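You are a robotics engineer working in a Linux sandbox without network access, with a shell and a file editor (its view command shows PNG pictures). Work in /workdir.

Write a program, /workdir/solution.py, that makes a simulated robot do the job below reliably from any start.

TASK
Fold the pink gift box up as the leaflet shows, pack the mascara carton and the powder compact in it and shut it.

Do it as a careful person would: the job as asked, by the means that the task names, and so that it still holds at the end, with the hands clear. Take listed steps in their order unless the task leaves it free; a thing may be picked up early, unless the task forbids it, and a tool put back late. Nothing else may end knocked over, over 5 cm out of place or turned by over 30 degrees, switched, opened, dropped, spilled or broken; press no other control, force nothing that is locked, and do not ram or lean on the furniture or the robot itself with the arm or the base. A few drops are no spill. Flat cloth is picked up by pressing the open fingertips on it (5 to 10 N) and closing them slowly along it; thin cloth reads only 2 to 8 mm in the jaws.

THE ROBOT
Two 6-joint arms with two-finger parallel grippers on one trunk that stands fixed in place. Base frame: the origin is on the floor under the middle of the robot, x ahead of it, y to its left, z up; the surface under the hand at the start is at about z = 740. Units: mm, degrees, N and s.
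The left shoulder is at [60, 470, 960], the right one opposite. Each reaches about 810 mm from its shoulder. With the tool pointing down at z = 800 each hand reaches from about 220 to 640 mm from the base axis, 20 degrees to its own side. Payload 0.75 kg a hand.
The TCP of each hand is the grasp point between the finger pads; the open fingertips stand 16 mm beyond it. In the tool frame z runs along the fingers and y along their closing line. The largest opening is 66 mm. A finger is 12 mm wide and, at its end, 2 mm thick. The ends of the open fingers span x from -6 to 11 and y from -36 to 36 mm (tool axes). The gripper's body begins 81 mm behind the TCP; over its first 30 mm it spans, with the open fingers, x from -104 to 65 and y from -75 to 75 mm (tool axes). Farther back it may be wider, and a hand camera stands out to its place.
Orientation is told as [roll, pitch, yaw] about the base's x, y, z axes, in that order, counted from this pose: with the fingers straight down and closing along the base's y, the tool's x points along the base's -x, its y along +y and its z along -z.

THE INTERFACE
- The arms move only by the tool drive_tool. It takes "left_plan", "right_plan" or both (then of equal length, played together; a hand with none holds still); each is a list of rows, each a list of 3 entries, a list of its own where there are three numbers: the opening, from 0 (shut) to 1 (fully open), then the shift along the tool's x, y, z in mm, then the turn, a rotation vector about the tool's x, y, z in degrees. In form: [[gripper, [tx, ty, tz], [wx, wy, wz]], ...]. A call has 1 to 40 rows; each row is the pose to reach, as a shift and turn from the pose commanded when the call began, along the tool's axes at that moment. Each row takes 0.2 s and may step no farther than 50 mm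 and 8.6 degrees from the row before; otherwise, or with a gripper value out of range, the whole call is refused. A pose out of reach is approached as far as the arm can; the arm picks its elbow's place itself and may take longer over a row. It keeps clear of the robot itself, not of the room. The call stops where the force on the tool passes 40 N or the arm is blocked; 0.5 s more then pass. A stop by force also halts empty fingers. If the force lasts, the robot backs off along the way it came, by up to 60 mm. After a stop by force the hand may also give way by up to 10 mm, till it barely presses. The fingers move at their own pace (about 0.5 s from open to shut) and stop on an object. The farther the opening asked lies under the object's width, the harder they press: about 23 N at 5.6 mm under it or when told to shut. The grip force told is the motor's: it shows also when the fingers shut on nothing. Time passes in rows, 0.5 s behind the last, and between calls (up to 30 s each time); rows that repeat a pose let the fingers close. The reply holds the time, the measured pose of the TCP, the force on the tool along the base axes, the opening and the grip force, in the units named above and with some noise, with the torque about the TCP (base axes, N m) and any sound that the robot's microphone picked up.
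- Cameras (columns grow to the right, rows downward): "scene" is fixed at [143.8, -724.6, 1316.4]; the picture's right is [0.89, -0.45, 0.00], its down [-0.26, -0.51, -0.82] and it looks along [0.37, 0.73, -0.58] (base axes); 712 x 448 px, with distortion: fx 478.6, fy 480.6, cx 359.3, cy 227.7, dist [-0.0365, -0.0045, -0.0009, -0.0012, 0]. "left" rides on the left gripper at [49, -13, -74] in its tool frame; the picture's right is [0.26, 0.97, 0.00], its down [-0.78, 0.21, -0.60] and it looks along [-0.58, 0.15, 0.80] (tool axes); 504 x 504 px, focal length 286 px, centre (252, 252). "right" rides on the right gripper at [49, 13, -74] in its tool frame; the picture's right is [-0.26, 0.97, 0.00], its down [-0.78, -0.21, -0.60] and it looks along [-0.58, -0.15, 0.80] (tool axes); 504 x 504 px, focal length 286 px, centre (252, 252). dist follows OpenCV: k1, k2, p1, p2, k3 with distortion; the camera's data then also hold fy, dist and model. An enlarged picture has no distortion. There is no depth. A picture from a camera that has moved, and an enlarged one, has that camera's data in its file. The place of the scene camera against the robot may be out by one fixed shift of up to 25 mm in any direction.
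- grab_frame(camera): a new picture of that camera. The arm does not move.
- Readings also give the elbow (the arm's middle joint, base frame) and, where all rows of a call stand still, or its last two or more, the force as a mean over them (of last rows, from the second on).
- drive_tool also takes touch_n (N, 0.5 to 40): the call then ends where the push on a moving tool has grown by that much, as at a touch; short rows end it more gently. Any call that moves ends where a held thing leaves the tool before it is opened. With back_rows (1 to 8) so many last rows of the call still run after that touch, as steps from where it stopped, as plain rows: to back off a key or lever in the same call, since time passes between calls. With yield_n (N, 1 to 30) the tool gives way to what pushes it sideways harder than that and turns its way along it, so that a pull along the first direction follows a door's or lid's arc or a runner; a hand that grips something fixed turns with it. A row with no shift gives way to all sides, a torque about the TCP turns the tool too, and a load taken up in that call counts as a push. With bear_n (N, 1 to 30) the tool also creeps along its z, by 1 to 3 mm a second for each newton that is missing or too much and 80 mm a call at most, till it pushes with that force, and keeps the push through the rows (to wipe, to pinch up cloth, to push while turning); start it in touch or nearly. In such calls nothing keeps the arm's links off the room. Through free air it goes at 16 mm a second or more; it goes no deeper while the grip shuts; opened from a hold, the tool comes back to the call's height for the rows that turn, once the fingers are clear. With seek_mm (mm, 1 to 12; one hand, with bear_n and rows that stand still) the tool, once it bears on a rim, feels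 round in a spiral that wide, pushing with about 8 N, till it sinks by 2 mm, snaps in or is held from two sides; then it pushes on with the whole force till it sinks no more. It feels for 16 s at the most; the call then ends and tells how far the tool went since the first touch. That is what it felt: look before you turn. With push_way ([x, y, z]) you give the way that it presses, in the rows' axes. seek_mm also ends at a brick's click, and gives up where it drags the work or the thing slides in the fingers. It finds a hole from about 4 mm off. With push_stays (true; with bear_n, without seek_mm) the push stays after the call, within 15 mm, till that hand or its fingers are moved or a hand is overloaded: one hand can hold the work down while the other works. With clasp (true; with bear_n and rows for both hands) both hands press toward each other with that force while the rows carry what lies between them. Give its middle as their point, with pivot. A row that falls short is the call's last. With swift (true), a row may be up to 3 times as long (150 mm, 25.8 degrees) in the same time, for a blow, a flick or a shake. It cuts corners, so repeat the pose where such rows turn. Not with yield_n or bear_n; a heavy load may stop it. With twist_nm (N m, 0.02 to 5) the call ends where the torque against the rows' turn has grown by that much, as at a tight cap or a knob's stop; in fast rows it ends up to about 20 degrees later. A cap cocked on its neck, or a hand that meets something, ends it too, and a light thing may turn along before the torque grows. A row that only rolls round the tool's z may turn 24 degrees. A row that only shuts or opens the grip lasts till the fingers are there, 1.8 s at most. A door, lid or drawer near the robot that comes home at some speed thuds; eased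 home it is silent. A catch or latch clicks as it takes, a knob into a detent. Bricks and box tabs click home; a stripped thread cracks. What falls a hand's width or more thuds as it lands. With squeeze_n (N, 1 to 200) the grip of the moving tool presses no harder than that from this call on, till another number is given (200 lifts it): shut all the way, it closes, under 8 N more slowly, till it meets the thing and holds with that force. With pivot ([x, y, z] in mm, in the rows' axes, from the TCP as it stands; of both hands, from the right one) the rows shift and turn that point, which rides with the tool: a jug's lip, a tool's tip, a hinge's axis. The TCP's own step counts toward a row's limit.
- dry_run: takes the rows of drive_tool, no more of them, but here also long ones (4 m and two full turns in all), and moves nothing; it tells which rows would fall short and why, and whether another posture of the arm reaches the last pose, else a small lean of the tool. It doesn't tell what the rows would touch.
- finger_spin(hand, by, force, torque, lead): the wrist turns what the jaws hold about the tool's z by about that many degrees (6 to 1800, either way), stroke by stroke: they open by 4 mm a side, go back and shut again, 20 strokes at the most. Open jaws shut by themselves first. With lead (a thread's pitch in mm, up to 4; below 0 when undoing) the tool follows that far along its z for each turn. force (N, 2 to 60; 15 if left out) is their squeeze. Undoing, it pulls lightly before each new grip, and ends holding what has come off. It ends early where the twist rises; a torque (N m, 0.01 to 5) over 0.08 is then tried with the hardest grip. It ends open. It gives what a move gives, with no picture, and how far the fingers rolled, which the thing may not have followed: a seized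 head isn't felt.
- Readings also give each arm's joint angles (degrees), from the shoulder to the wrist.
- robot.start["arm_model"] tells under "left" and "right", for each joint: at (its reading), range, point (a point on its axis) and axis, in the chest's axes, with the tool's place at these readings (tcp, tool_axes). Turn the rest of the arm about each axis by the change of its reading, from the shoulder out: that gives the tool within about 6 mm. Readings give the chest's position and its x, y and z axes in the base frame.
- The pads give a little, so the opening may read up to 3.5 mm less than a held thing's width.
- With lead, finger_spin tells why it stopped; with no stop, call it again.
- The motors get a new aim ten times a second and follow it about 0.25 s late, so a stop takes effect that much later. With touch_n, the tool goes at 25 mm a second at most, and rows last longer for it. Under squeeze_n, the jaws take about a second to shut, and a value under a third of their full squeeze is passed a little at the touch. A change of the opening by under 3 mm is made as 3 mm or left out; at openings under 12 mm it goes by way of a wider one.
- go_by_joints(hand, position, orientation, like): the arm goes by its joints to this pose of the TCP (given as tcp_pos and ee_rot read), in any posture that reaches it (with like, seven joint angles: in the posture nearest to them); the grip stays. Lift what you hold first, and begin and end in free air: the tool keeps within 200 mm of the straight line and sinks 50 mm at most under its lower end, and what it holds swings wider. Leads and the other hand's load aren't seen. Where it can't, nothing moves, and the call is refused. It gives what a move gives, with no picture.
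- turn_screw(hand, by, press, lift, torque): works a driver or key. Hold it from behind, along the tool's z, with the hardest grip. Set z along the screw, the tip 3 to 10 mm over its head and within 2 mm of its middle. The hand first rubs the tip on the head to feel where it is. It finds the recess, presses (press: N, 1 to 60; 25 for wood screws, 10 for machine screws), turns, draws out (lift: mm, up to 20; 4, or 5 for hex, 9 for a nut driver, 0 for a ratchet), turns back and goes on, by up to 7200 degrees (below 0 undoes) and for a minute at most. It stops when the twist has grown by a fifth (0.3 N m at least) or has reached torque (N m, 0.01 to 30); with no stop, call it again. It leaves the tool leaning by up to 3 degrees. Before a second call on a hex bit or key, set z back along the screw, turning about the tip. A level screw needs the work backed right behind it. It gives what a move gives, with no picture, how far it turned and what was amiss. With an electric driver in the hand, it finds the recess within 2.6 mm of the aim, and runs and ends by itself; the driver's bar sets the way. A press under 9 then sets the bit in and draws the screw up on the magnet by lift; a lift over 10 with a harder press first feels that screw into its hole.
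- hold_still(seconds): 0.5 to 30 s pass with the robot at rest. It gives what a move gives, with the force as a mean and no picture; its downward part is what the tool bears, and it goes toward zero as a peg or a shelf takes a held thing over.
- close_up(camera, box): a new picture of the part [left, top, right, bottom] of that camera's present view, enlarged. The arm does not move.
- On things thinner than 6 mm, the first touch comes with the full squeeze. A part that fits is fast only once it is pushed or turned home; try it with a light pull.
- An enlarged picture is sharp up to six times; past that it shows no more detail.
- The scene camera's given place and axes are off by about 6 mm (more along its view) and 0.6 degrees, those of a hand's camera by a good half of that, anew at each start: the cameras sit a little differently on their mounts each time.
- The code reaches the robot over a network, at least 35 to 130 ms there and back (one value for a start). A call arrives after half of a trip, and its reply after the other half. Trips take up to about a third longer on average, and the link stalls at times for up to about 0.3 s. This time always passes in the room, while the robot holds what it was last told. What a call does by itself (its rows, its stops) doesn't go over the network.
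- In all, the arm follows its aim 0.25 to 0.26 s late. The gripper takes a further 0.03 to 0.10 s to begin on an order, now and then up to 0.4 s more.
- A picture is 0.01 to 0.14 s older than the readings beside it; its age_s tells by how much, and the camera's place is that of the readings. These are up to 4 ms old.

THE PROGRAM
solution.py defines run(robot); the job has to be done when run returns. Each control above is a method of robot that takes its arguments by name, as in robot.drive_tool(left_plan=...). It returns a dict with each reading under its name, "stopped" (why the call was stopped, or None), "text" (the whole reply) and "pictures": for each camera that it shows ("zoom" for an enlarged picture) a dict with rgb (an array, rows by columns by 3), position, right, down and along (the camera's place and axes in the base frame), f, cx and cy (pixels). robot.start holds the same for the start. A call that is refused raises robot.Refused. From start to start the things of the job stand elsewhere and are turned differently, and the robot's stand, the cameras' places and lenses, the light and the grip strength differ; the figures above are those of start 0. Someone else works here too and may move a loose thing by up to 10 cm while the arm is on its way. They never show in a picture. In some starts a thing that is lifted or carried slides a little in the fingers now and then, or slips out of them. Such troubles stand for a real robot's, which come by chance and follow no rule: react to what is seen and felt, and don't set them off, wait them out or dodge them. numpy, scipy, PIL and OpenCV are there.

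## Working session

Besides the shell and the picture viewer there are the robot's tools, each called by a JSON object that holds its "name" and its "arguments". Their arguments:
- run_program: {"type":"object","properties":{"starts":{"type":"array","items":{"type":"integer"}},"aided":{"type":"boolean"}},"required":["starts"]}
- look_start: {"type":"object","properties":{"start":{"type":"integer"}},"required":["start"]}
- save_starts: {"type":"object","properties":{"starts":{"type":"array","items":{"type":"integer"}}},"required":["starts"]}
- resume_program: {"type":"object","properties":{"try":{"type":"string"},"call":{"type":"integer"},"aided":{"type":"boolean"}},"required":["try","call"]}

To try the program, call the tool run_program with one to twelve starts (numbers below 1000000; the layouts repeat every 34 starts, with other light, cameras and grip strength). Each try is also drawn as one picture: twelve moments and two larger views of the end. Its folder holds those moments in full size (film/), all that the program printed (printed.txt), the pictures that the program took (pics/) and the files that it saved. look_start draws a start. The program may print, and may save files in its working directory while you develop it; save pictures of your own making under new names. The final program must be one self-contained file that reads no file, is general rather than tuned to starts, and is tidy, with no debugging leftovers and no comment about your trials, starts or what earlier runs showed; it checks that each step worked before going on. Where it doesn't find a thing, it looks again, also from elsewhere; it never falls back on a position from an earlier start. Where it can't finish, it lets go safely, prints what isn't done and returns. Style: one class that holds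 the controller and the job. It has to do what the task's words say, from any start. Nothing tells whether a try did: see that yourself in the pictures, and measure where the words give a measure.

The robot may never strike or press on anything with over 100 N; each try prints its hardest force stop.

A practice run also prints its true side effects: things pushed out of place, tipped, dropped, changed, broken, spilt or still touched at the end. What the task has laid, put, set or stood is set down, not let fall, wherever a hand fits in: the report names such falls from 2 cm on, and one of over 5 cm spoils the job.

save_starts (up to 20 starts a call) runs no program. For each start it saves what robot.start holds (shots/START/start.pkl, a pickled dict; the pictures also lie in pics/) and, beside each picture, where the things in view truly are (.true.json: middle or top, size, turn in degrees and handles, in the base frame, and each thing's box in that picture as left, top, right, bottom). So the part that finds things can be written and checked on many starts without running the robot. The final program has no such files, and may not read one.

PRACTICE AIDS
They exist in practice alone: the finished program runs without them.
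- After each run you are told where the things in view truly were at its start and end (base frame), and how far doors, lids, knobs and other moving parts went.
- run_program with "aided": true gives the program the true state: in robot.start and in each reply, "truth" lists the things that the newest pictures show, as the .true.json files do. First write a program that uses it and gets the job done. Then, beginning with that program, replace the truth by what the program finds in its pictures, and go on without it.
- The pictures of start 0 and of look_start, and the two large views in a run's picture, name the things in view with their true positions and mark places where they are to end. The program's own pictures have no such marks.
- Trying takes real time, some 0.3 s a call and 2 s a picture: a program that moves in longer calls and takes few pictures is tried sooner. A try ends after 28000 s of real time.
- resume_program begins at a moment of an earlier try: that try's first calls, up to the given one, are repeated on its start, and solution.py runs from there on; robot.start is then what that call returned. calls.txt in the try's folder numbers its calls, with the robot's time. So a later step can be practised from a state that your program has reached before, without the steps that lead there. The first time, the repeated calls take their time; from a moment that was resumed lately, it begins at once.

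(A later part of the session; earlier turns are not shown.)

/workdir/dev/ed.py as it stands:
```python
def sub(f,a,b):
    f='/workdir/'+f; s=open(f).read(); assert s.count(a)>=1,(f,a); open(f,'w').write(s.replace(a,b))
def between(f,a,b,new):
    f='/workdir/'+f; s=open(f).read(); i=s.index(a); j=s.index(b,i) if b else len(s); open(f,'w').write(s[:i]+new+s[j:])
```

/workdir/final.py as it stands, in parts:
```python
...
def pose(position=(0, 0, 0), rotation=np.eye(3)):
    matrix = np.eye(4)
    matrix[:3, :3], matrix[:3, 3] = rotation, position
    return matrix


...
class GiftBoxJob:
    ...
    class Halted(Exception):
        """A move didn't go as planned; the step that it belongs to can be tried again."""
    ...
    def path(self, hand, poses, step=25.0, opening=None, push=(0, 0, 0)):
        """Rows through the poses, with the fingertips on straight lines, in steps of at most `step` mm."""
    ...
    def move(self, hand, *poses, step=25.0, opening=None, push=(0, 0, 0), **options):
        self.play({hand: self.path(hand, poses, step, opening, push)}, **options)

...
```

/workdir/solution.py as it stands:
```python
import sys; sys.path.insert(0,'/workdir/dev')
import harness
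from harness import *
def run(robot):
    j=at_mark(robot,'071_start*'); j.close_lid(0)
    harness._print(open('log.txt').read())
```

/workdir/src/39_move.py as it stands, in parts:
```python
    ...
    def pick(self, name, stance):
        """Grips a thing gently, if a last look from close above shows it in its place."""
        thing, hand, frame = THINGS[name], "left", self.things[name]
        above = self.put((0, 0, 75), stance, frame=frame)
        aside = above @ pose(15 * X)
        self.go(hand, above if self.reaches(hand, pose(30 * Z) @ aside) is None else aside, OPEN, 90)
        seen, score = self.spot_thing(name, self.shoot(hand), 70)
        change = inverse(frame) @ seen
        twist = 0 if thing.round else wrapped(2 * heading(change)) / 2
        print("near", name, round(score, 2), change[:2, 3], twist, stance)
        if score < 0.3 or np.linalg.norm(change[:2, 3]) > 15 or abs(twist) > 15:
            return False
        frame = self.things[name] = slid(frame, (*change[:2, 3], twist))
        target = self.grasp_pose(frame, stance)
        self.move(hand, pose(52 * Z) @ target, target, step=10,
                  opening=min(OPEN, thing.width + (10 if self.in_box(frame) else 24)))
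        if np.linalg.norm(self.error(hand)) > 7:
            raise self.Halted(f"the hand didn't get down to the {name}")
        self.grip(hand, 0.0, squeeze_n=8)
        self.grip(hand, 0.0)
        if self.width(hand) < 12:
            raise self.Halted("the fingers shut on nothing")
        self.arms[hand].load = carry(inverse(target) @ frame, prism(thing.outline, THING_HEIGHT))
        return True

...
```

```bash
cd /workdir; grep -n "== mark fold_lid_flaps" -A32 runs/071_start122/log.txt | cut -c1-150; grep -n "== mark fold_lid_flaps" -A28 runs/071_start120/log.txt | cut -c1-150
```

```text
123:== mark fold_lid_flaps call 497 t 951.4 real 1162
124-501 see l   |  box 383,95,181 d=1,1,0.8 
125-503 mascara l score 0.82 [407. 318.] d [1.1 0.6] 1 z 749.0 tilt 0
126-506 mascara l score 0.67 [407. 320.] d [1.6 2.5] 0 z 749.0 tilt 0
127-near mascara carton 0.67 [1.9 0.4] -0.75 (0, 0, 0)
128-512 confirm 0.01 [-0.4  0.1] 2.8
129-519 mascara l score 0.80 [388.  62.] d [ 1.8 -0.2] -0 z 752.0 tilt 0
130-522 see l   |  box 383,95,181 d=1,1,0.8 
131-524 powder  l score 0.87 [280. 196.] d [0.8 0.8] -4 z 749.0 tilt 0
132-527 powder  l score 0.81 [279. 196.] d [0.3 0.8] -4 z 749.0 tilt 0
133-near powder compact 0.81 [-0.5  0. ] 0 (150, -12, 0)
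134-the powder compact isn't packed: the hand didn't get down to the powder compact
135-STOP 529 stopped in row 1 (left hand): the force on the tool passed its limit at 41 N (the readings are from after the stop); the commanded pose i
136-541 see r  q0.03 |  box 383,95,181 d=1,-1,0.4 
137-545 see l   |  box 383,95,181 d=1,1,0.8 
138-547 powder  l score 0.86 [326. 220.] d [0.8 0.3] -5 z 749.0 tilt 0
139-550 powder  l score 0.87 [325. 221.] d [0.3 0.8] -5 z 749.0 tilt 0
140-near powder compact 0.87 [-0.5  0.5] 0 (120, 0, 0)
141-563 powder  l score 0.74 [386. 110.] d [0.8 0.8] 25 z 752.0 tilt 0
142-565 mascara l score 0.81 [388.  62.] d [ 1.8 -0.2] -0 z 752.0 tilt 0
143-567 powder  l score 0.74 [386. 110.] d [0.8 0.8] 25 z 752.0 tilt 0
144-== mark pack_both call 567 t 1065.2 real 1255
145-580 see r  q0.05 |  box 383,-2,181 d=-0,0,0.6 
146-588 r ears tip 1,61,23 err 1,1,-1 F 6,6,3 w 66 | fbe=102 iw=88 nbe=102 box 383,-2,181 d=-0,0,0.6 
147-600 r let go tip 1,212,166 err 1,-0,1 F 1,1,-4 w 34 | bw=19 fbe=88 flap=56 nbe=88 box 382,-3,180 d=1,1,-0.4 
148-603 r upright tip 1,68,150 err 1,2,-1 F 5,5,1 w 14 | bw=84 fbe=89 lid=9 nbe=89 box 387,4,181 d=-4,-6,0.6 
149-606 r let go tip -0,210,68 err -0,1,-0 F -3,-1,2 w 14 | bw=40 fbe=88 lid=1 nbe=88 box 387,4,181 d=-4,-6,0.6 
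150-613 see l bw~41  | wt=92 box 387,4,181 d=1,0,0.6 
151-== mark raised call 613 t 1157.3 real 1393
152-618 r upright tip -1,75,91 err -1,1,-1 F 5,5,2 w 14 | bw=90 fbe=90 lid=4 nbe=90 box 387,2,181 d=1,2,0.6 
153-620 r over tip -2,51,65 err -2,-1,4 F 5,5,5 w 50 | bw=90 lid=54 box 387,3,181 d=1,1,0.6 
154-624 l flap in tip -3,-46,97 err -3,-3,-0 F 5,-8,3 w 0 | bw=89 flap=110 lid=58 box 387,3,181 d=1,1,0.6 
155-626 l tucked tip -1,-54,63 err -1,-3,-2 F -1,-1,3 w 0 | bw=88 flap=106 lid=74 box 387,3,181 d=1,1,0.6 
109:== mark fold_lid_flaps call 404 t 798.2 real 967
110-408 see l   |  box 385,89,180 d=-2,1,-0.4 
111-410 mascara l score 0.87 [419. 245.] d [-0.3 -0.4] -0 z 749.0 tilt 0
112-413 mascara l score 0.89 [418. 245.] d [-0.8 -0.4] -0 z 749.0 tilt 0
113-near mascara carton 0.89 [-0.   0.5] 0.0 (0, 0, 0)
114-STOP 417 stopped in row 5 (left hand): the held thing left the tool; the commanded pose is now the measured one
115-the mascara carton wasn't set down: stopped in row 5 (left hand): the held thing left the tool; the commanded pose is now the measured one
116-423 mascara l score 0.87 [420. 246.] d [-0.8 -0.4] -0 z 749.0 tilt 0
117-426 see l   |  box 385,89,180 d=-1,1,-0.6 
118-428 mascara l score 0.87 [420. 246.] d [-0.8 -0.4] 0 z 749.0 tilt 0
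119-431 mascara l score 0.90 [419. 246.] d [-1.3 -0.9] 0 z 749.0 tilt 0
120-near mascara carton 0.9 [-0.5  0.5] 0.0 (0, 0, 0)
121-STOP 435 stopped in row 5 (left hand): the held thing left the tool; the commanded pose is now the measured one
122-the mascara carton wasn't set down: stopped in row 5 (left hand): the held thing left the tool; the commanded pose is now the measured one
123-441 mascara l score 0.87 [419. 246.] d [-0.3  0.1] -0 z 749.0 tilt 0
124-444 see l   |  box 385,89,180 d=-1,0,-0.2 
125-446 mascara l score 0.87 [419. 246.] d [-0.3  0.6] -0 z 749.0 tilt 0
126-449 mascara l score 0.89 [418. 245.] d [-0.8 -0.4] -0 z 749.0 tilt 0
127-near mascara carton 0.89 [-1.   0.4] 0.0 (0, 0, 0)
128-462 mascara l score 0.85 [392.  60.] d [ 2.2 -0.9] 0 z 752.0 tilt 0
129-465 see l   |  box 385,89,180 d=-2,0,-0.2 
130-467 powder  l score 0.93 [292. 202.] d [ 0.2 -0.9] 34 z 749.0 tilt 0
131-470 powder  l score 0.88 [291. 202.] d [-0.3 -1.4] 34 z 749.0 tilt 0
132-near powder compact 0.88 [-0.5 -0.5] 0 (150, -12, 0)
133-483 powder  l score 0.78 [387. 111.] d [-0.3 -0.4] -86 z 752.0 tilt 0
134-485 mascara l score 0.85 [392.  59.] d [ 1.7 -1.4] 0 z 752.0 tilt 0
135-487 powder  l score 0.78 [387. 111.] d [-0.3 -0.4] -86 z 752.0 tilt 0
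136-== mark pack_both call 487 t 942.6 real 1089
137-501 see r  q0.05 | iw=87 box 381,-6,180 d=-2,-1,-0.2 
```

```bash
cd /workdir; python3 - <<'E'
import sys; sys.path.insert(0,'dev')
from ed import *
sub('src/39_move.py',"""            raise self.Halted(f"the hand didn't get down to the {name}")
""","""            self.move(hand, pose(52 * Z) @ target, step=10)
            return False
""")
sub('src/39_move.py','''"""Grips a thing gently, if a last look from close above shows it in its place."""''','''"""Grips a thing gently, if a last look shows it in its place and the fingers get down beside it."""''')
E
python3 dev/build.py && cp final.py solution.py && sed -n '/def close_lid/,/# ------/p' solution.py
```

```text
once ['__init__'] 1687 lines
    def close_lid(self, attempt):
        """Bends the lid over with one hand, and tucks the flap in with the other."""
        pusher, tucker = "right", "left"

        def on_lid(lid, along=40):
            tip = carry(folded("lid", {"back wall": 90, "lid": lid}), (0, 121.5 + along, 0))
            tilt = np.interp(lid, (55, 75), (45, 35))
            opening = float(np.clip((70 - tip[1]) / np.cos(np.radians(tilt)), 14, OPEN))
            return self.put(tip, (0, 0, tilt), -opening / 2), opening, 0 * Z

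        def on_flap(lid, flap, gap=0.0):
            angles = {"back wall": 90, "lid": lid, "flap": flap}
            return self.against("flap", angles, (0, 269), (90, -48, 0), 0.0, gap=gap), 0.0, 0 * Z

        def in_front(along, height, lean=-48):
            return self.put((0, along, height), (90, lean, 0))

        def press(height, force):
            self.move(tucker, in_front(-42, height, -20), step=4, push=-force * Z)
            return self.error(tucker)[2]

        # The tucking hand backs the front wall while the other one bends the lid till the wings are in.
        # A lid that is bent already is pushed at its crease, or its wings would come down on the ears.
        if attempt and self.angles["back wall"] + self.angles["lid"] < 135:
            self.bring(self.station)
        self.go(tucker, in_front(-80, 48), 0.0, 90)
        self.move(tucker, in_front(-71, 48), step=4)
        lid = self.angles["lid"] = min(self.angles["lid"], 45)
        alongs = (100, 40) if lid < 20 else (8, 6)
        behind = [self.behind_lid(wall, np.interp(wall, (45, 88), alongs)) for wall in np.linspace(25, 90, 19)]
        self.go(pusher, self.put((0, 262, 78), (0, 0, 45)), 14.0, 30)
        self.move(pusher, *behind, step=12)
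        self.play({pusher: [on_lid(*step) for step in np.linspace((lid + 4, alongs[1]), (58, 40), 15)]})
        self.spans["lid"] = (30, 95)
        if self.error(pusher)[2] > 7.5 + 2 * attempt:
            self.move(pusher, *behind[::-2], step=12)
            raise self.Halted("the wings don't go in")

        # It then bends the flap in, guides it behind the front wall, and presses the lid, which goes home only so.
        self.move(tucker, in_front(-115, 70), step=12)
        for bend in FLAP_BENDS:
            flap = self.angles["flap"]
            self.move(tucker, in_front(-110, 140), on_flap(58, flap, 14)[0], step=12)
            self.play({tucker: [on_flap(58, angle) for angle in np.linspace(flap - 15, bend, 20)]})
            self.play({tucker: [on_flap(lid, bend) for lid in np.linspace(60, 75, 9)],
                       pusher: [on_lid(lid) for lid in np.linspace(61, 86, 12)]})
            self.move(tucker, pose(self.way(0, -25, 15)) @ self.arms[tucker].aim, in_front(-75, 118, -30),
                      in_front(-40, 108, -20), step=8)
            if press(82, 0) < 7 and press(62, 4) < -2:
                break
            self.move(tucker, in_front(-42, 150, -20), step=8)
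            self.play({pusher: [on_lid(lid) for lid in np.linspace(82, 54, 8)]})
            self.angles["flap"] = 30.0

        # It lets go after the other hand.
        self.wait(5)
        self.move(pusher, pose(self.way(0, 30, 40)) @ self.arms[pusher].aim, self.put((0, 190, 220), (0, 0, 35)),
                  step=15)
        self.withdraw(pusher)
        self.move(tucker, pose(30 * Z) @ self.arms[tucker].aim, step=5)
        self.move(tucker, in_front(-150, 130, -20), step=15)
        self.angles.update({"back wall": 88.0, "lid": 92.0, "flap": 86.0})
        self.wait(5)
        self.look("left", "lid", "back wall")

    # ---------------------------------------------------------------- the job
```

{"name": "run_program", "arguments": {"starts": [136,137,139,140,141,143,148,149,151,158]}}

```text
start 136: the program ran to its end; ended at 1082 s after 491 calls; force stops 0; side effects: none; picture: runs/073_start136/film.png
truly, at the start (base frame, mm): pink gift box middle [338.0, -35.0, 741.0], turned 171.0 degrees; mascara carton middle [433.0, 225.0, 749.0], turned -116.0 degrees; pink gift box inside top [337.0, -36.0, 743.0], turned 171.0 degrees; powder compact middle [297.0, 215.0, 749.0], turned -151.0 degrees; yellow square bead middle [406.0, 410.0, 752.0], turned -90.0 degrees; gold flat bead middle [356.0, 410.0, 750.0], turned -90.0 degrees; pink square bead middle [456.0, 410.0, 752.0], turned -90.0 degrees; teal round bead middle [356.0, 460.0, 753.0], turned -90.0 degrees; white round bead middle [406.0, 460.0, 753.0], turned -90.0 degrees; charm ring middle [456.0, 460.0, 762.0], turned -90.0 degrees; pink gift box right side middle [230.0, -18.0, 741.0], turned to -0.0 degrees (shut 90.0, open 0.0); pink gift box back wall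 middle [323.0, -128.0, 741.0], turned to -0.0 degrees (shut 90.0, open 0.0); pink gift box right back ear middle [216.0, -110.0, 741.0], turned to 0.0 degrees (shut 90.0, open 0.0); pink gift box inner wall middle [361.0, 119.0, 741.0], turned to -0.0 degrees (shut 90.0, open 0.0); pink gift box right front ear middle [244.0, 73.0, 741.0], turned to -0.0 degrees (shut 90.0, open 0.0); pink gift box front wall middle [352.0, 59.0, 741.0], turned to -0.0 degrees (shut 90.0, open 0.0)
truly, at the end (base frame, mm): pink gift box middle [396.0, -1.0, 741.0], turned -179.0 degrees; pink gift box inside top [396.0, -2.0, 743.0], turned -179.0 degrees; gold flat bead middle [356.0, 410.0, 750.0], turned -90.0 degrees; yellow square bead middle [406.0, 410.0, 752.0], turned -90.0 degrees; teal bottle cap middle [331.0, -465.0, 758.0], turned -90.0 degrees; pink gift box wall top middle [395.0, 63.0, 796.0], turned to 91.5 degrees (shut 90.0, open 0.0); teal round bead middle [356.0, 460.0, 753.0], turned -90.0 degrees; purple bottle cap middle [396.0, -465.0, 758.0], turned -90.0 degrees; pink square bead middle [456.0, 410.0, 752.0], turned -90.0 degrees; white round bead middle [406.0, 460.0, 753.0], turned -90.0 degrees; pink gift box front wall middle [395.0, 66.0, 769.0], turned to 89.5 degrees (shut 90.0, open 0.0); pink gift box back wall middle [397.0, -68.0, 769.0], turned to 87.9 degrees (shut 90.0, open 0.0); pink gift box inner wall middle [395.0, 59.0, 769.0], turned to 87.8 degrees (shut 90.0, open 0.0); pink gift box lid flap middle [395.0, 54.0, 769.0], turned to 85.3 degrees (shut 90.0, open 0.0); charm ring middle [456.0, 460.0, 762.0], turned -90.0 degrees; pink bottle cap middle [461.0, -465.0, 758.0], turned -90.0 degrees
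truly, parts that move: pink gift box right side turns from 90 (shut) to 0 (open) degrees: -0 at the start, -0 to 158.4 on the way, 91.3 at the end; pink gift box back wall turns from 90 (shut) to 0 (open) degrees: -0 at the start, -0.9 to 90.4 on the way, 87.9 at the end; pink gift box right back ear turns from 90 (shut) to 0 (open) degrees: 0 at the start, -69.9 to 150.9 on the way, 89.5 at the end; pink gift box inner wall turns from 90 (shut) to 0 (open) degrees: -0 at the start, -0 to 110.4 on the way, 87.8 at the end; pink gift box right front ear turns from 90 (shut) to 0 (open) degrees: -0 at the start, -70 to 150.3 on the way, 89.6 at the end; pink gift box front wall turns from 90 (shut) to 0 (open) degrees: -0 at the start, -0 to 90.4 on the way, 89.5 at the end; pink gift box wall top turns from 90 (shut) to 0 (open) degrees: -0 at the start, -0 to 98.3 on the way, 91.5 at the end; pink gift box lid flap turns from 90 (shut) to 0 (open) degrees: 0 at the start, 0 to 105.9 on the way, 85.3 at the end
The box is folded, packed and shut.

start 137: the program ran to its end; ended at 1091 s after 495 calls; force stops 0; side effects: none; picture: runs/073_start137/film.png
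truly, at the start (base frame, mm): pink gift box middle [437.0, -137.0, 741.0], turned -173.0 degrees; mascara carton middle [475.0, 168.0, 749.0], turned -108.0 degrees; pink gift box inside top [437.0, -139.0, 743.0], turned -173.0 degrees; powder compact middle [532.0, 76.0, 749.0], turned -156.0 degrees; pink gift box inner wall middle [418.0, 17.0, 741.0], turned to -0.0 degrees (shut 90.0, open 0.0); pink gift box right side middle [328.0, -150.0, 741.0], turned to -0.0 degrees (shut 90.0, open 0.0); pink gift box wall top middle [421.0, -13.0, 741.0], turned to -0.0 degrees (shut 90.0, open 0.0); pink gift box right back ear middle [340.0, -242.0, 741.0], turned to 0.0 degrees (shut 90.0, open 0.0); pink gift box right front ear middle [317.0, -59.0, 741.0], turned to -0.0 degrees (shut 90.0, open 0.0); pink gift box front wall middle [425.0, -43.0, 741.0], turned to -0.0 degrees (shut 90.0, open 0.0); gold flat bead middle [456.0, 310.0, 750.0], turned -90.0 degrees; pink gift box back wall middle [448.0, -231.0, 741.0], turned to -0.0 degrees (shut 90.0, open 0.0); yellow square bead middle [506.0, 310.0, 752.0], turned -90.0 degrees; teal round bead middle [456.0, 360.0, 753.0], turned -90.0 degrees; pink gift box right lid wing middle [363.0, -334.0, 741.0], turned to 0.0 degrees (shut 90.0, open 0.0); pink gift box left front ear middle [534.0, -32.0, 741.0], turned to -0.0 degrees (shut 90.0, open 0.0)
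truly, at the end (base frame, mm): pink gift box middle [393.0, -5.0, 741.0], turned -180.0 degrees; pink gift box inside top [393.0, -6.0, 743.0], turned -180.0 degrees; gold flat bead middle [456.0, 310.0, 750.0], turned -90.0 degrees; teal round bead middle [456.0, 360.0, 753.0], turned -90.0 degrees; pink gift box wall top middle [392.0, 59.0, 796.0], turned to 90.7 degrees (shut 90.0, open 0.0); yellow square bead middle [506.0, 310.0, 752.0], turned -90.0 degrees; pink gift box back wall middle [393.0, -72.0, 769.0], turned to 87.8 degrees (shut 90.0, open 0.0); pink gift box front wall middle [392.0, 62.0, 769.0], turned to 89.5 degrees (shut 90.0, open 0.0); white round bead middle [506.0, 360.0, 753.0], turned -90.0 degrees; pink gift box inner wall middle [392.0, 55.0, 769.0], turned to 88.6 degrees (shut 90.0, open 0.0); pink gift box lid flap middle [393.0, 51.0, 770.0], turned to 86.2 degrees (shut 90.0, open 0.0); pink gift box lid middle [393.0, -12.0, 795.0], turned to 93.6 degrees (shut 90.0, open 0.0); pink square bead middle [556.0, 310.0, 752.0], turned -90.0 degrees; pink gift box right lid wing middle [318.0, -10.0, 775.0], turned to 95.5 degrees (shut 90.0, open 0.0); charm ring middle [556.0, 360.0, 762.0], turned -90.0 degrees; charm pin middle [526.0, 460.0, 813.0], turned -90.0 degrees
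truly, parts that move: pink gift box inner wall turns from 90 (shut) to 0 (open) degrees: -0 at the start, -0 to 107.1 on the way, 88.6 at the end; pink gift box right side turns from 90 (shut) to 0 (open) degrees: -0 at the start, -0 to 158.2 on the way, 90.9 at the end; pink gift box wall top turns from 90 (shut) to 0 (open) degrees: -0 at the start, -0 to 98.5 on the way, 90.7 at the end; pink gift box right back ear turns from 90 (shut) to 0 (open) degrees: 0 at the start, -69.4 to 147.8 on the way, 89.5 at the end; pink gift box right front ear turns from 90 (shut) to 0 (open) degrees: -0 at the start, -69.4 to 149.2 on the way, 89.6 at the end; pink gift box front wall turns from 90 (shut) to 0 (open) degrees: -0 at the start, -0 to 90.4 on the way, 89.5 at the end; pink gift box back wall turns from 90 (shut) to 0 (open) degrees: -0 at the start, -0.8 to 90.4 on the way, 87.8 at the end; pink gift box right lid wing turns from 90 (shut) to 0 (open) degrees: 0 at the start, 0 to 163.4 on the way, 95.5 at the end
The box is folded, packed and shut.

start 139: the program ran to its end; ended at 1248 s after 569 calls; force stops 1, the hardest at 40 N; side effects: none; picture: runs/073_start139/film.png
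truly, at the start (base frame, mm): pink gift box middle [337.0, -25.0, 741.0], turned 164.0 degrees; mascara carton middle [485.0, 187.0, 749.0], turned 153.0 degrees; pink gift box inside top [336.0, -27.0, 743.0], turned 164.0 degrees; powder compact middle [296.0, 222.0, 749.0], turned 142.0 degrees; pink gift box back wall middle [311.0, -116.0, 741.0], turned to -0.0 degrees (shut 90.0, open 0.0); pink gift box left side middle [442.0, -55.0, 741.0], turned to -0.0 degrees (shut 90.0, open 0.0); pink gift box left back ear middle [417.0, -144.0, 741.0], turned to 0.0 degrees (shut 90.0, open 0.0); pink gift box front wall middle [362.0, 66.0, 741.0], turned to -0.0 degrees (shut 90.0, open 0.0); pink gift box right side middle [231.0, 4.0, 741.0], turned to -0.0 degrees (shut 90.0, open 0.0); pink gift box right back ear middle [207.0, -85.0, 741.0], turned to 0.0 degrees (shut 90.0, open 0.0); pink gift box left front ear middle [466.0, 35.0, 741.0], turned to -0.0 degrees (shut 90.0, open 0.0); pink gift box wall top middle [370.0, 95.0, 741.0], turned to -0.0 degrees (shut 90.0, open 0.0); pink gift box lid middle [287.0, -202.0, 741.0], turned to -0.0 degrees (shut 90.0, open 0.0); pink gift box left lid wing middle [381.0, -231.0, 741.0], turned to 0.0 degrees (shut 90.0, open 0.0); pink gift box right front ear middle [256.0, 93.0, 741.0], turned to -0.0 degrees (shut 90.0, open 0.0); yellow square bead middle [356.0, 360.0, 752.0], turned -90.0 degrees
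truly, at the end (base frame, mm): pink gift box middle [387.0, 8.0, 741.0], turned -178.0 degrees; gold flat bead middle [306.0, 360.0, 750.0], turned -90.0 degrees; yellow square bead middle [356.0, 360.0, 752.0], turned -90.0 degrees; teal round bead middle [306.0, 410.0, 753.0], turned -90.0 degrees; pink square bead middle [406.0, 360.0, 752.0], turned -90.0 degrees; white round bead middle [356.0, 410.0, 753.0], turned -90.0 degrees; charm ring middle [406.0, 410.0, 762.0], turned -90.0 degrees; pink gift box wall top middle [385.0, 71.0, 796.0], turned to 91.7 degrees (shut 90.0, open 0.0); pink gift box front wall middle [385.0, 75.0, 769.0], turned to 89.5 degrees (shut 90.0, open 0.0); charm pin middle [376.0, 510.0, 813.0], turned -90.0 degrees; pink gift box inner wall middle [385.0, 67.0, 769.0], turned to 87.5 degrees (shut 90.0, open 0.0); pink gift box lid flap middle [385.0, 63.0, 772.0], turned to 87.0 degrees (shut 90.0, open 0.0); pink gift box back wall middle [390.0, -60.0, 769.0], turned to 87.7 degrees (shut 90.0, open 0.0); teal bottle cap middle [281.0, -515.0, 758.0], turned -90.0 degrees; purple bottle cap middle [346.0, -515.0, 758.0], turned -90.0 degrees; pink bottle cap middle [411.0, -515.0, 758.0], turned -90.0 degrees
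truly, parts that move: pink gift box back wall turns from 90 (shut) to 0 (open) degrees: -0 at the start, -0.9 to 90.5 on the way, 87.7 at the end; pink gift box left side turns from 90 (shut) to 0 (open) degrees: -0 at the start, -0 to 158.7 on the way, 91.3 at the end; pink gift box left back ear turns from 90 (shut) to 0 (open) degrees: 0 at the start, -70.9 to 151.4 on the way, 89.5 at the end; pink gift box front wall turns from 90 (shut) to 0 (open) degrees: -0 at the start, -0 to 90.4 on the way, 89.5 at the end; pink gift box right side turns from 90 (shut) to 0 (open) degrees: -0 at the start, -0 to 154.2 on the way, 90.1 at the end; pink gift box right back ear turns from 90 (shut) to 0 (open) degrees: 0 at the start, -56 to 150.2 on the way, 89.5 at the end; pink gift box left front ear turns from 90 (shut) to 0 (open) degrees: -0 at the start, -71 to 152.9 on the way, 89.6 at the end; pink gift box wall top turns from 90 (shut) to 0 (open) degrees: -0 at the start, -0 to 98.3 on the way, 91.7 at the end
the inner wall's tabs aren't in their slots: stopped in row 3 (left hand): the force on the tool passed its limit at 40 N (the readings are from after the stop); the commanded pose is now the measured one
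The box is folded, packed and shut.

start 140: the program ran to its end; ended at 1162 s after 508 calls; force stops 0; side effects: none; picture: runs/073_start140/film.png
truly, at the start (base frame, mm): pink gift box middle [424.0, -116.0, 741.0], turned 167.0 degrees; mascara carton middle [584.0, 150.0, 749.0], turned 55.0 degrees; pink gift box inside top [423.0, -118.0, 743.0], turned 167.0 degrees; powder compact middle [369.0, 136.0, 749.0], turned 3.0 degrees; pink gift box right side middle [317.0, -92.0, 741.0], turned to -0.0 degrees (shut 90.0, open 0.0); pink gift box right back ear middle [297.0, -182.0, 741.0], turned to 0.0 degrees (shut 90.0, open 0.0); pink gift box right front ear middle [338.0, -2.0, 741.0], turned to -0.0 degrees (shut 90.0, open 0.0); pink gift box back wall middle [403.0, -208.0, 741.0], turned to -0.0 degrees (shut 90.0, open 0.0); pink gift box front wall middle [445.0, -24.0, 741.0], turned to -0.0 degrees (shut 90.0, open 0.0); nail buffer block middle [352.0, 870.0, 785.0], turned -90.0 degrees; pink gift box wall top middle [452.0, 6.0, 741.0], turned to -0.0 degrees (shut 90.0, open 0.0); pink gift box inner wall middle [458.0, 35.0, 741.0], turned to -0.0 degrees (shut 90.0, open 0.0); pink gift box right lid wing middle [287.0, -276.0, 741.0], turned to 0.0 degrees (shut 90.0, open 0.0); pink gift box left side middle [530.0, -141.0, 741.0], turned to -0.0 degrees (shut 90.0, open 0.0); pink gift box lid middle [383.0, -295.0, 741.0], turned to -0.0 degrees (shut 90.0, open 0.0); pink gift box left back ear middle [509.0, -231.0, 741.0], turned to 0.0 degrees (shut 90.0, open 0.0)
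truly, at the end (base frame, mm): pink gift box middle [385.0, -1.0, 741.0], turned -180.0 degrees; pink gift box inside top [385.0, -2.0, 743.0], turned -180.0 degrees; gold flat bead middle [456.0, 310.0, 750.0], turned -90.0 degrees; teal round bead middle [456.0, 360.0, 753.0], turned -90.0 degrees; pink gift box wall top middle [385.0, 63.0, 797.0], turned to 86.3 degrees (shut 90.0, open 0.0); yellow square bead middle [506.0, 310.0, 752.0], turned -90.0 degrees; pink gift box front wall middle [385.0, 66.0, 769.0], turned to 89.5 degrees (shut 90.0, open 0.0); pink gift box inner wall middle [385.0, 59.0, 770.0], turned to 92.9 degrees (shut 90.0, open 0.0); white round bead middle [506.0, 360.0, 753.0], turned -90.0 degrees; pink gift box back wall middle [386.0, -68.0, 769.0], turned to 87.8 degrees (shut 90.0, open 0.0); pink gift box lid flap middle [385.0, 55.0, 770.0], turned to 86.1 degrees (shut 90.0, open 0.0); pink gift box lid middle [385.0, -8.0, 795.0], turned to 93.7 degrees (shut 90.0, open 0.0); pink square bead middle [556.0, 310.0, 752.0], turned -90.0 degrees; pink gift box right lid wing middle [310.0, -6.0, 774.0], turned to 95.1 degrees (shut 90.0, open 0.0); charm ring middle [556.0, 360.0, 762.0], turned -90.0 degrees; charm pin middle [526.0, 460.0, 813.0], turned -90.0 degrees
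truly, parts that move: pink gift box right side turns from 90 (shut) to 0 (open) degrees: -0 at the start, -0 to 158.4 on the way, 90.7 at the end; pink gift box right back ear turns from 90 (shut) to 0 (open) degrees: 0 at the start, -70.1 to 147.1 on the way, 89.5 at the end; pink gift box right front ear turns from 90 (shut) to 0 (open) degrees: -0 at the start, -70.1 to 149.4 on the way, 89.6 at the end; pink gift box back wall turns from 90 (shut) to 0 (open) degrees: -0 at the start, -0.8 to 90.5 on the way, 87.8 at the end; pink gift box front wall turns from 90 (shut) to 0 (open) degrees: -0 at the start, -0 to 90.4 on the way, 89.5 at the end; pink gift box wall top turns from 90 (shut) to 0 (open) degrees: -0 at the start, -0 to 98.5 on the way, 86.3 at the end; pink gift box inner wall turns from 90 (shut) to 0 (open) degrees: -0 at the start, -1.1 to 108.9 on the way, 92.9 at the end; pink gift box right lid wing turns from 90 (shut) to 0 (open) degrees: 0 at the start, 0 to 162 on the way, 95.1 at the end
The box is folded, packed and shut.

start 141: the program ran to its end; ended at 1154 s after 528 calls; force stops 0; side effects: none; picture: runs/073_start141/film.png
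truly, at the start (base frame, mm): pink gift box middle [418.0, -73.0, 741.0], turned -169.0 degrees; mascara carton middle [437.0, 267.0, 749.0], turned -82.0 degrees; pink gift box inside top [418.0, -75.0, 743.0], turned -169.0 degrees; powder compact middle [390.0, 158.0, 749.0], turned 119.0 degrees; pink gift box right side middle [311.0, -95.0, 741.0], turned to -0.0 degrees (shut 90.0, open 0.0); pink gift box right back ear middle [329.0, -186.0, 741.0], turned to 0.0 degrees (shut 90.0, open 0.0); pink gift box back wall middle [436.0, -166.0, 741.0], turned to -0.0 degrees (shut 90.0, open 0.0); pink gift box right front ear middle [293.0, -4.0, 741.0], turned to -0.0 degrees (shut 90.0, open 0.0); pink gift box inner wall middle [387.0, 79.0, 741.0], turned to -0.0 degrees (shut 90.0, open 0.0); pink gift box front wall middle [399.0, 19.0, 741.0], turned to -0.0 degrees (shut 90.0, open 0.0); pink gift box right lid wing middle [359.0, -275.0, 741.0], turned to 0.0 degrees (shut 90.0, open 0.0); pink gift box wall top middle [393.0, 49.0, 741.0], turned to -0.0 degrees (shut 90.0, open 0.0); pink gift box lid middle [454.0, -253.0, 741.0], turned to -0.0 degrees (shut 90.0, open 0.0); pink gift box left side middle [525.0, -52.0, 741.0], turned to -0.0 degrees (shut 90.0, open 0.0); pink gift box left back ear middle [543.0, -143.0, 741.0], turned to 0.0 degrees (shut 90.0, open 0.0); gold flat bead middle [356.0, 360.0, 750.0], turned -90.0 degrees
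truly, at the end (base frame, mm): pink gift box middle [388.0, 6.0, 741.0], turned -179.0 degrees; pink gift box inside top [388.0, 5.0, 743.0], turned -179.0 degrees; gold flat bead middle [356.0, 360.0, 750.0], turned -90.0 degrees; yellow square bead middle [406.0, 360.0, 752.0], turned -90.0 degrees; teal round bead middle [356.0, 410.0, 753.0], turned -90.0 degrees; white round bead middle [406.0, 410.0, 753.0], turned -90.0 degrees; pink square bead middle [456.0, 360.0, 752.0], turned -90.0 degrees; pink gift box wall top middle [386.0, 70.0, 797.0], turned to 89.6 degrees (shut 90.0, open 0.0); charm ring middle [456.0, 410.0, 762.0], turned -90.0 degrees; pink gift box front wall middle [386.0, 73.0, 769.0], turned to 89.5 degrees (shut 90.0, open 0.0); pink gift box inner wall middle [387.0, 66.0, 769.0], turned to 89.7 degrees (shut 90.0, open 0.0); pink gift box back wall middle [389.0, -61.0, 769.0], turned to 87.9 degrees (shut 90.0, open 0.0); pink gift box lid flap middle [387.0, 62.0, 769.0], turned to 85.6 degrees (shut 90.0, open 0.0); teal bottle cap middle [331.0, -515.0, 758.0], turned -90.0 degrees; charm pin middle [426.0, 510.0, 813.0], turned -90.0 degrees; purple bottle cap middle [396.0, -515.0, 758.0], turned -90.0 degrees
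truly, parts that move: pink gift box right side turns from 90 (shut) to 0 (open) degrees: -0 at the start, -0 to 158.3 on the way, 91.3 at the end; pink gift box right back ear turns from 90 (shut) to 0 (open) degrees: 0 at the start, -69.6 to 150.4 on the way, 89.5 at the end; pink gift box back wall turns from 90 (shut) to 0 (open) degrees: -0 at the start, -0.7 to 90.4 on the way, 87.9 at the end; pink gift box right front ear turns from 90 (shut) to 0 (open) degrees: -0 at the start, -69.6 to 149.1 on the way, 89.6 at the end; pink gift box inner wall turns from 90 (shut) to 0 (open) degrees: -0 at the start, -0 to 106.3 on the way, 89.7 at the end; pink gift box front wall turns from 90 (shut) to 0 (open) degrees: -0 at the start, -0 to 90.4 on the way, 89.5 at the end; pink gift box right lid wing turns from 90 (shut) to 0 (open) degrees: 0 at the start, 0 to 163.1 on the way, 95.7 at the end; pink gift box wall top turns from 90 (shut) to 0 (open) degrees: -0 at the start, -0 to 98.6 on the way, 89.6 at the end
the powder compact wasn't set down: stopped in row 1 (left hand): the held thing left the tool; the commanded pose is now the measured one
The box is folded, packed and shut.

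start 143: the program ran to its end; ended at 1113 s after 500 calls; force stops 0; side effects: none; picture: runs/073_start143/film.png
truly, at the start (base frame, mm): pink gift box middle [349.0, -139.0, 741.0], turned 173.0 degrees; mascara carton middle [576.0, 140.0, 749.0], turned 120.0 degrees; pink gift box inside top [348.0, -141.0, 743.0], turned 173.0 degrees; powder compact middle [418.0, 94.0, 749.0], turned -113.0 degrees; pink gift box inner wall middle [369.0, 15.0, 741.0], turned to -0.0 degrees (shut 90.0, open 0.0); pink gift box wall top middle [365.0, -15.0, 741.0], turned to -0.0 degrees (shut 90.0, open 0.0); gold flat bead middle [356.0, 310.0, 750.0], turned -90.0 degrees; pink gift box front wall middle [361.0, -46.0, 741.0], turned to -0.0 degrees (shut 90.0, open 0.0); pink gift box right front ear middle [252.0, -34.0, 741.0], turned to -0.0 degrees (shut 90.0, open 0.0); yellow square bead middle [406.0, 310.0, 752.0], turned -90.0 degrees; pink gift box back wall middle [337.0, -233.0, 741.0], turned to -0.0 degrees (shut 90.0, open 0.0); pink gift box right side middle [240.0, -126.0, 741.0], turned to -0.0 degrees (shut 90.0, open 0.0); pink gift box right back ear middle [229.0, -217.0, 741.0], turned to 0.0 degrees (shut 90.0, open 0.0); teal round bead middle [356.0, 360.0, 753.0], turned -90.0 degrees; pink gift box left front ear middle [469.0, -61.0, 741.0], turned to -0.0 degrees (shut 90.0, open 0.0); white round bead middle [406.0, 360.0, 753.0], turned -90.0 degrees
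truly, at the end (base frame, mm): pink gift box middle [398.0, 7.0, 741.0], turned -179.0 degrees; pink gift box inside top [398.0, 5.0, 743.0], turned -179.0 degrees; gold flat bead middle [356.0, 310.0, 750.0], turned -90.0 degrees; teal round bead middle [356.0, 360.0, 753.0], turned -90.0 degrees; yellow square bead middle [406.0, 310.0, 752.0], turned -90.0 degrees; white round bead middle [406.0, 360.0, 753.0], turned -90.0 degrees; pink square bead middle [456.0, 310.0, 752.0], turned -90.0 degrees; charm ring middle [456.0, 360.0, 762.0], turned -90.0 degrees; charm pin middle [426.0, 460.0, 813.0], turned -90.0 degrees; pink gift box wall top middle [398.0, 70.0, 796.0], turned to 90.7 degrees (shut 90.0, open 0.0); pink gift box front wall middle [398.0, 73.0, 769.0], turned to 89.5 degrees (shut 90.0, open 0.0); pink gift box inner wall middle [398.0, 66.0, 769.0], turned to 88.5 degrees (shut 90.0, open 0.0); pink gift box back wall middle [399.0, -61.0, 769.0], turned to 87.9 degrees (shut 90.0, open 0.0); pink gift box lid flap middle [398.0, 62.0, 769.0], turned to 85.6 degrees (shut 90.0, open 0.0); pink gift box lid middle [398.0, 0.0, 794.0], turned to 94.2 degrees (shut 90.0, open 0.0); pink gift box right lid wing middle [323.0, 1.0, 774.0], turned to 95.8 degrees (shut 90.0, open 0.0)
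truly, parts that move: pink gift box inner wall turns from 90 (shut) to 0 (open) degrees: -0 at the start, -1 to 110.2 on the way, 88.5 at the end; pink gift box wall top turns from 90 (shut) to 0 (open) degrees: -0 at the start, -0 to 97.4 on the way, 90.7 at the end; pink gift box front wall turns from 90 (shut) to 0 (open) degrees: -0 at the start, -0 to 90.4 on the way, 89.5 at the end; pink gift box right front ear turns from 90 (shut) to 0 (open) degrees: -0 at the start, -69.3 to 149 on the way, 89.6 at the end; pink gift box back wall turns from 90 (shut) to 0 (open) degrees: -0 at the start, -0.8 to 90.5 on the way, 87.9 at the end; pink gift box right side turns from 90 (shut) to 0 (open) degrees: -0 at the start, -0 to 158.2 on the way, 91.3 at the end; pink gift box right back ear turns from 90 (shut) to 0 (open) degrees: 0 at the start, -69.3 to 149.9 on the way, 89.5 at the end; pink gift box left front ear turns from 90 (shut) to 0 (open) degrees: -0 at the start, -72.1 to 152.2 on the way, 89.6 at the end
The box is folded, packed and shut.

start 148: the program ran to its end; ended at 1207 s after 560 calls; force stops 0; side effects: none; picture: runs/073_start148/film.png
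truly, at the start (base frame, mm): pink gift box middle [432.0, -116.0, 741.0], turned -14.0 degrees; mascara carton middle [589.0, 249.0, 749.0], turned -123.0 degrees; pink gift box inside top [432.0, -115.0, 743.0], turned -14.0 degrees; powder compact middle [307.0, 116.0, 749.0], turned 120.0 degrees; pink gift box front wall middle [409.0, -208.0, 741.0], turned to -0.0 degrees (shut 90.0, open 0.0); pink gift box left side middle [326.0, -90.0, 741.0], turned to -0.0 degrees (shut 90.0, open 0.0); pink gift box wall top middle [401.0, -238.0, 741.0], turned to -0.0 degrees (shut 90.0, open 0.0); pink gift box left front ear middle [303.0, -180.0, 741.0], turned to -0.0 degrees (shut 90.0, open 0.0); pink gift box back wall middle [454.0, -25.0, 741.0], turned to -0.0 degrees (shut 90.0, open 0.0); pink gift box inner wall middle [394.0, -267.0, 741.0], turned to -0.0 degrees (shut 90.0, open 0.0); pink gift box left lid wing middle [382.0, 88.0, 741.0], turned to 0.0 degrees (shut 90.0, open 0.0); pink gift box right side middle [538.0, -143.0, 741.0], turned to -0.0 degrees (shut 90.0, open 0.0); pink gift box left back ear middle [348.0, 0.0, 741.0], turned to 0.0 degrees (shut 90.0, open 0.0); pink gift box right front ear middle [515.0, -233.0, 741.0], turned to -0.0 degrees (shut 90.0, open 0.0); pink gift box right back ear middle [560.0, -53.0, 741.0], turned to 0.0 degrees (shut 90.0, open 0.0); pink gift box lid middle [476.0, 61.0, 741.0], turned to -0.0 degrees (shut 90.0, open 0.0)
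truly, at the end (base frame, mm): pink gift box middle [396.0, 4.0, 741.0], turned 180.0 degrees; pink gift box inside top [396.0, 2.0, 743.0], turned 180.0 degrees; gold flat bead middle [406.0, 410.0, 750.0], turned -90.0 degrees; pink gift box wall top middle [397.0, 67.0, 796.0], turned to 90.8 degrees (shut 90.0, open 0.0); teal bottle cap middle [381.0, -465.0, 758.0], turned -90.0 degrees; yellow square bead middle [456.0, 410.0, 752.0], turned -90.0 degrees; teal round bead middle [406.0, 460.0, 753.0], turned -90.0 degrees; pink gift box front wall middle [397.0, 71.0, 769.0], turned to 89.5 degrees (shut 90.0, open 0.0); pink gift box inner wall middle [397.0, 64.0, 769.0], turned to 88.5 degrees (shut 90.0, open 0.0); pink gift box back wall middle [396.0, -64.0, 769.0], turned to 87.8 degrees (shut 90.0, open 0.0); pink gift box lid flap middle [397.0, 59.0, 770.0], turned to 86.0 degrees (shut 90.0, open 0.0); purple bottle cap middle [446.0, -465.0, 758.0], turned -90.0 degrees; white round bead middle [456.0, 460.0, 753.0], turned -90.0 degrees; pink square bead middle [506.0, 410.0, 752.0], turned -90.0 degrees; purple perfume bottle middle [381.0, -535.0, 771.0], turned -90.0 degrees; pink gift box lid middle [396.0, -3.0, 795.0], turned to 93.8 degrees (shut 90.0, open 0.0)
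truly, parts that move: pink gift box front wall turns from 90 (shut) to 0 (open) degrees: -0 at the start, -0 to 90.4 on the way, 89.5 at the end; pink gift box left side turns from 90 (shut) to 0 (open) degrees: -0 at the start, -0 to 159.1 on the way, 91.3 at the end; pink gift box wall top turns from 90 (shut) to 0 (open) degrees: -0 at the start, -0 to 98.5 on the way, 90.8 at the end; pink gift box left front ear turns from 90 (shut) to 0 (open) degrees: -0 at the start, -72.1 to 155 on the way, 89.6 at the end; pink gift box back wall turns from 90 (shut) to 0 (open) degrees: -0 at the start, -1 to 90.4 on the way, 87.8 at the end; pink gift box inner wall turns from 90 (shut) to 0 (open) degrees: -0 at the start, -0 to 109.3 on the way, 88.5 at the end; pink gift box left lid wing turns from 90 (shut) to 0 (open) degrees: 0 at the start, 0 to 166.6 on the way, 96.5 at the end; pink gift box right side turns from 90 (shut) to 0 (open) degrees: -0 at the start, -0 to 158.4 on the way, 91.1 at the end
The box is folded, packed and shut.

start 149: the program ran to its end; ended at 1025 s after 463 calls; force stops 0; side effects: none; picture: runs/073_start149/film.png
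truly, at the start (base frame, mm): pink gift box middle [480.0, -159.0, 741.0], turned -173.0 degrees; mascara carton middle [567.0, 86.0, 749.0], turned 170.0 degrees; pink gift box inside top [480.0, -161.0, 743.0], turned -173.0 degrees; powder compact middle [446.0, 130.0, 749.0], turned 54.0 degrees; pink gift box right side middle [372.0, -174.0, 741.0], turned to -0.0 degrees (shut 90.0, open 0.0); pink gift box right front ear middle [360.0, -82.0, 741.0], turned to -0.0 degrees (shut 90.0, open 0.0); pink gift box right back ear middle [384.0, -265.0, 741.0], turned to 0.0 degrees (shut 90.0, open 0.0); pink gift box front wall middle [468.0, -66.0, 741.0], turned to -0.0 degrees (shut 90.0, open 0.0); pink gift box back wall middle [492.0, -253.0, 741.0], turned to -0.0 degrees (shut 90.0, open 0.0); pink gift box wall top middle [464.0, -35.0, 741.0], turned to -0.0 degrees (shut 90.0, open 0.0); pink gift box inner wall middle [460.0, -5.0, 741.0], turned to -0.0 degrees (shut 90.0, open 0.0); pink gift box right lid wing middle [408.0, -357.0, 741.0], turned to 0.0 degrees (shut 90.0, open 0.0); pink gift box left side middle [588.0, -145.0, 741.0], turned to -0.0 degrees (shut 90.0, open 0.0); pink gift box lid middle [504.0, -341.0, 741.0], turned to -0.0 degrees (shut 90.0, open 0.0); pink gift box left front ear middle [576.0, -54.0, 741.0], turned to -0.0 degrees (shut 90.0, open 0.0); pink gift box left back ear middle [600.0, -237.0, 741.0], turned to 0.0 degrees (shut 90.0, open 0.0)
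truly, at the end (base frame, mm): pink gift box middle [394.0, 1.0, 741.0], turned -180.0 degrees; pink gift box inside top [394.0, -1.0, 743.0], turned -180.0 degrees; gold flat bead middle [406.0, 310.0, 750.0], turned -90.0 degrees; teal round bead middle [406.0, 360.0, 753.0], turned -90.0 degrees; yellow square bead middle [456.0, 310.0, 752.0], turned -90.0 degrees; white round bead middle [456.0, 360.0, 753.0], turned -90.0 degrees; pink gift box wall top middle [394.0, 65.0, 797.0], turned to 85.3 degrees (shut 90.0, open 0.0); pink square bead middle [506.0, 310.0, 752.0], turned -90.0 degrees; charm ring middle [506.0, 360.0, 762.0], turned -90.0 degrees; pink gift box front wall middle [394.0, 68.0, 769.0], turned to 89.5 degrees (shut 90.0, open 0.0); pink gift box back wall middle [394.0, -67.0, 769.0], turned to 87.9 degrees (shut 90.0, open 0.0); charm pin middle [476.0, 460.0, 813.0], turned -90.0 degrees; pink gift box inner wall middle [394.0, 61.0, 770.0], turned to 93.9 degrees (shut 90.0, open 0.0); pink gift box lid flap middle [394.0, 56.0, 769.0], turned to 85.6 degrees (shut 90.0, open 0.0); pink gift box lid middle [394.0, -6.0, 794.0], turned to 94.2 degrees (shut 90.0, open 0.0); pink gift box right lid wing middle [319.0, -4.0, 774.0], turned to 96.3 degrees (shut 90.0, open 0.0)
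truly, parts that move: pink gift box right side turns from 90 (shut) to 0 (open) degrees: -0 at the start, -0 to 158.2 on the way, 91.1 at the end; pink gift box right front ear turns from 90 (shut) to 0 (open) degrees: -0 at the start, -69.4 to 150.5 on the way, 89.6 at the end; pink gift box right back ear turns from 90 (shut) to 0 (open) degrees: 0 at the start, -69.3 to 148.6 on the way, 89.5 at the end; pink gift box front wall turns from 90 (shut) to 0 (open) degrees: -0 at the start, -0 to 90.4 on the way, 89.5 at the end; pink gift box back wall turns from 90 (shut) to 0 (open) degrees: -0 at the start, -0.6 to 90.4 on the way, 87.9 at the end; pink gift box wall top turns from 90 (shut) to 0 (open) degrees: -0 at the start, -0 to 98.6 on the way, 85.3 at the end; pink gift box inner wall turns from 90 (shut) to 0 (open) degrees: -0 at the start, -0.5 to 108.4 on the way, 93.9 at the end; pink gift box right lid wing turns from 90 (shut) to 0 (open) degrees: 0 at the start, 0 to 164.7 on the way, 96.3 at the end
The box is folded, packed and shut.

start 151: the program ran to its end; ended at 1206 s after 542 calls; force stops 0; side effects: none; picture: runs/073_start151/film.png
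truly, at the start (base frame, mm): pink gift box middle [502.0, -239.0, 741.0], turned 146.0 degrees; mascara carton middle [347.0, 141.0, 749.0], turned -86.0 degrees; pink gift box inside top [501.0, -240.0, 743.0], turned 146.0 degrees; powder compact middle [404.0, 56.0, 749.0], turned -100.0 degrees; pink gift box right back ear middle [360.0, -253.0, 741.0], turned to 0.0 degrees (shut 90.0, open 0.0); pink gift box right side middle [412.0, -177.0, 741.0], turned to -0.0 degrees (shut 90.0, open 0.0); pink gift box right lid wing middle [316.0, -337.0, 741.0], turned to 0.0 degrees (shut 90.0, open 0.0); pink gift box back wall middle [449.0, -317.0, 741.0], turned to -0.0 degrees (shut 90.0, open 0.0); pink gift box right front ear middle [465.0, -101.0, 741.0], turned to -0.0 degrees (shut 90.0, open 0.0); pink gift box lid middle [398.0, -390.0, 741.0], turned to -0.0 degrees (shut 90.0, open 0.0); pink gift box front wall middle [555.0, -161.0, 741.0], turned to -0.0 degrees (shut 90.0, open 0.0); pink gift box wall top middle [573.0, -136.0, 741.0], turned to -0.0 degrees (shut 90.0, open 0.0); pink gift box left back ear middle [539.0, -377.0, 741.0], turned to 0.0 degrees (shut 90.0, open 0.0); pink gift box left side middle [592.0, -301.0, 741.0], turned to -0.0 degrees (shut 90.0, open 0.0); pink gift box inner wall middle [590.0, -111.0, 741.0], turned to -0.0 degrees (shut 90.0, open 0.0); pink gift box lid flap middle [350.0, -459.0, 741.0], turned to 0.0 degrees (shut 90.0, open 0.0)
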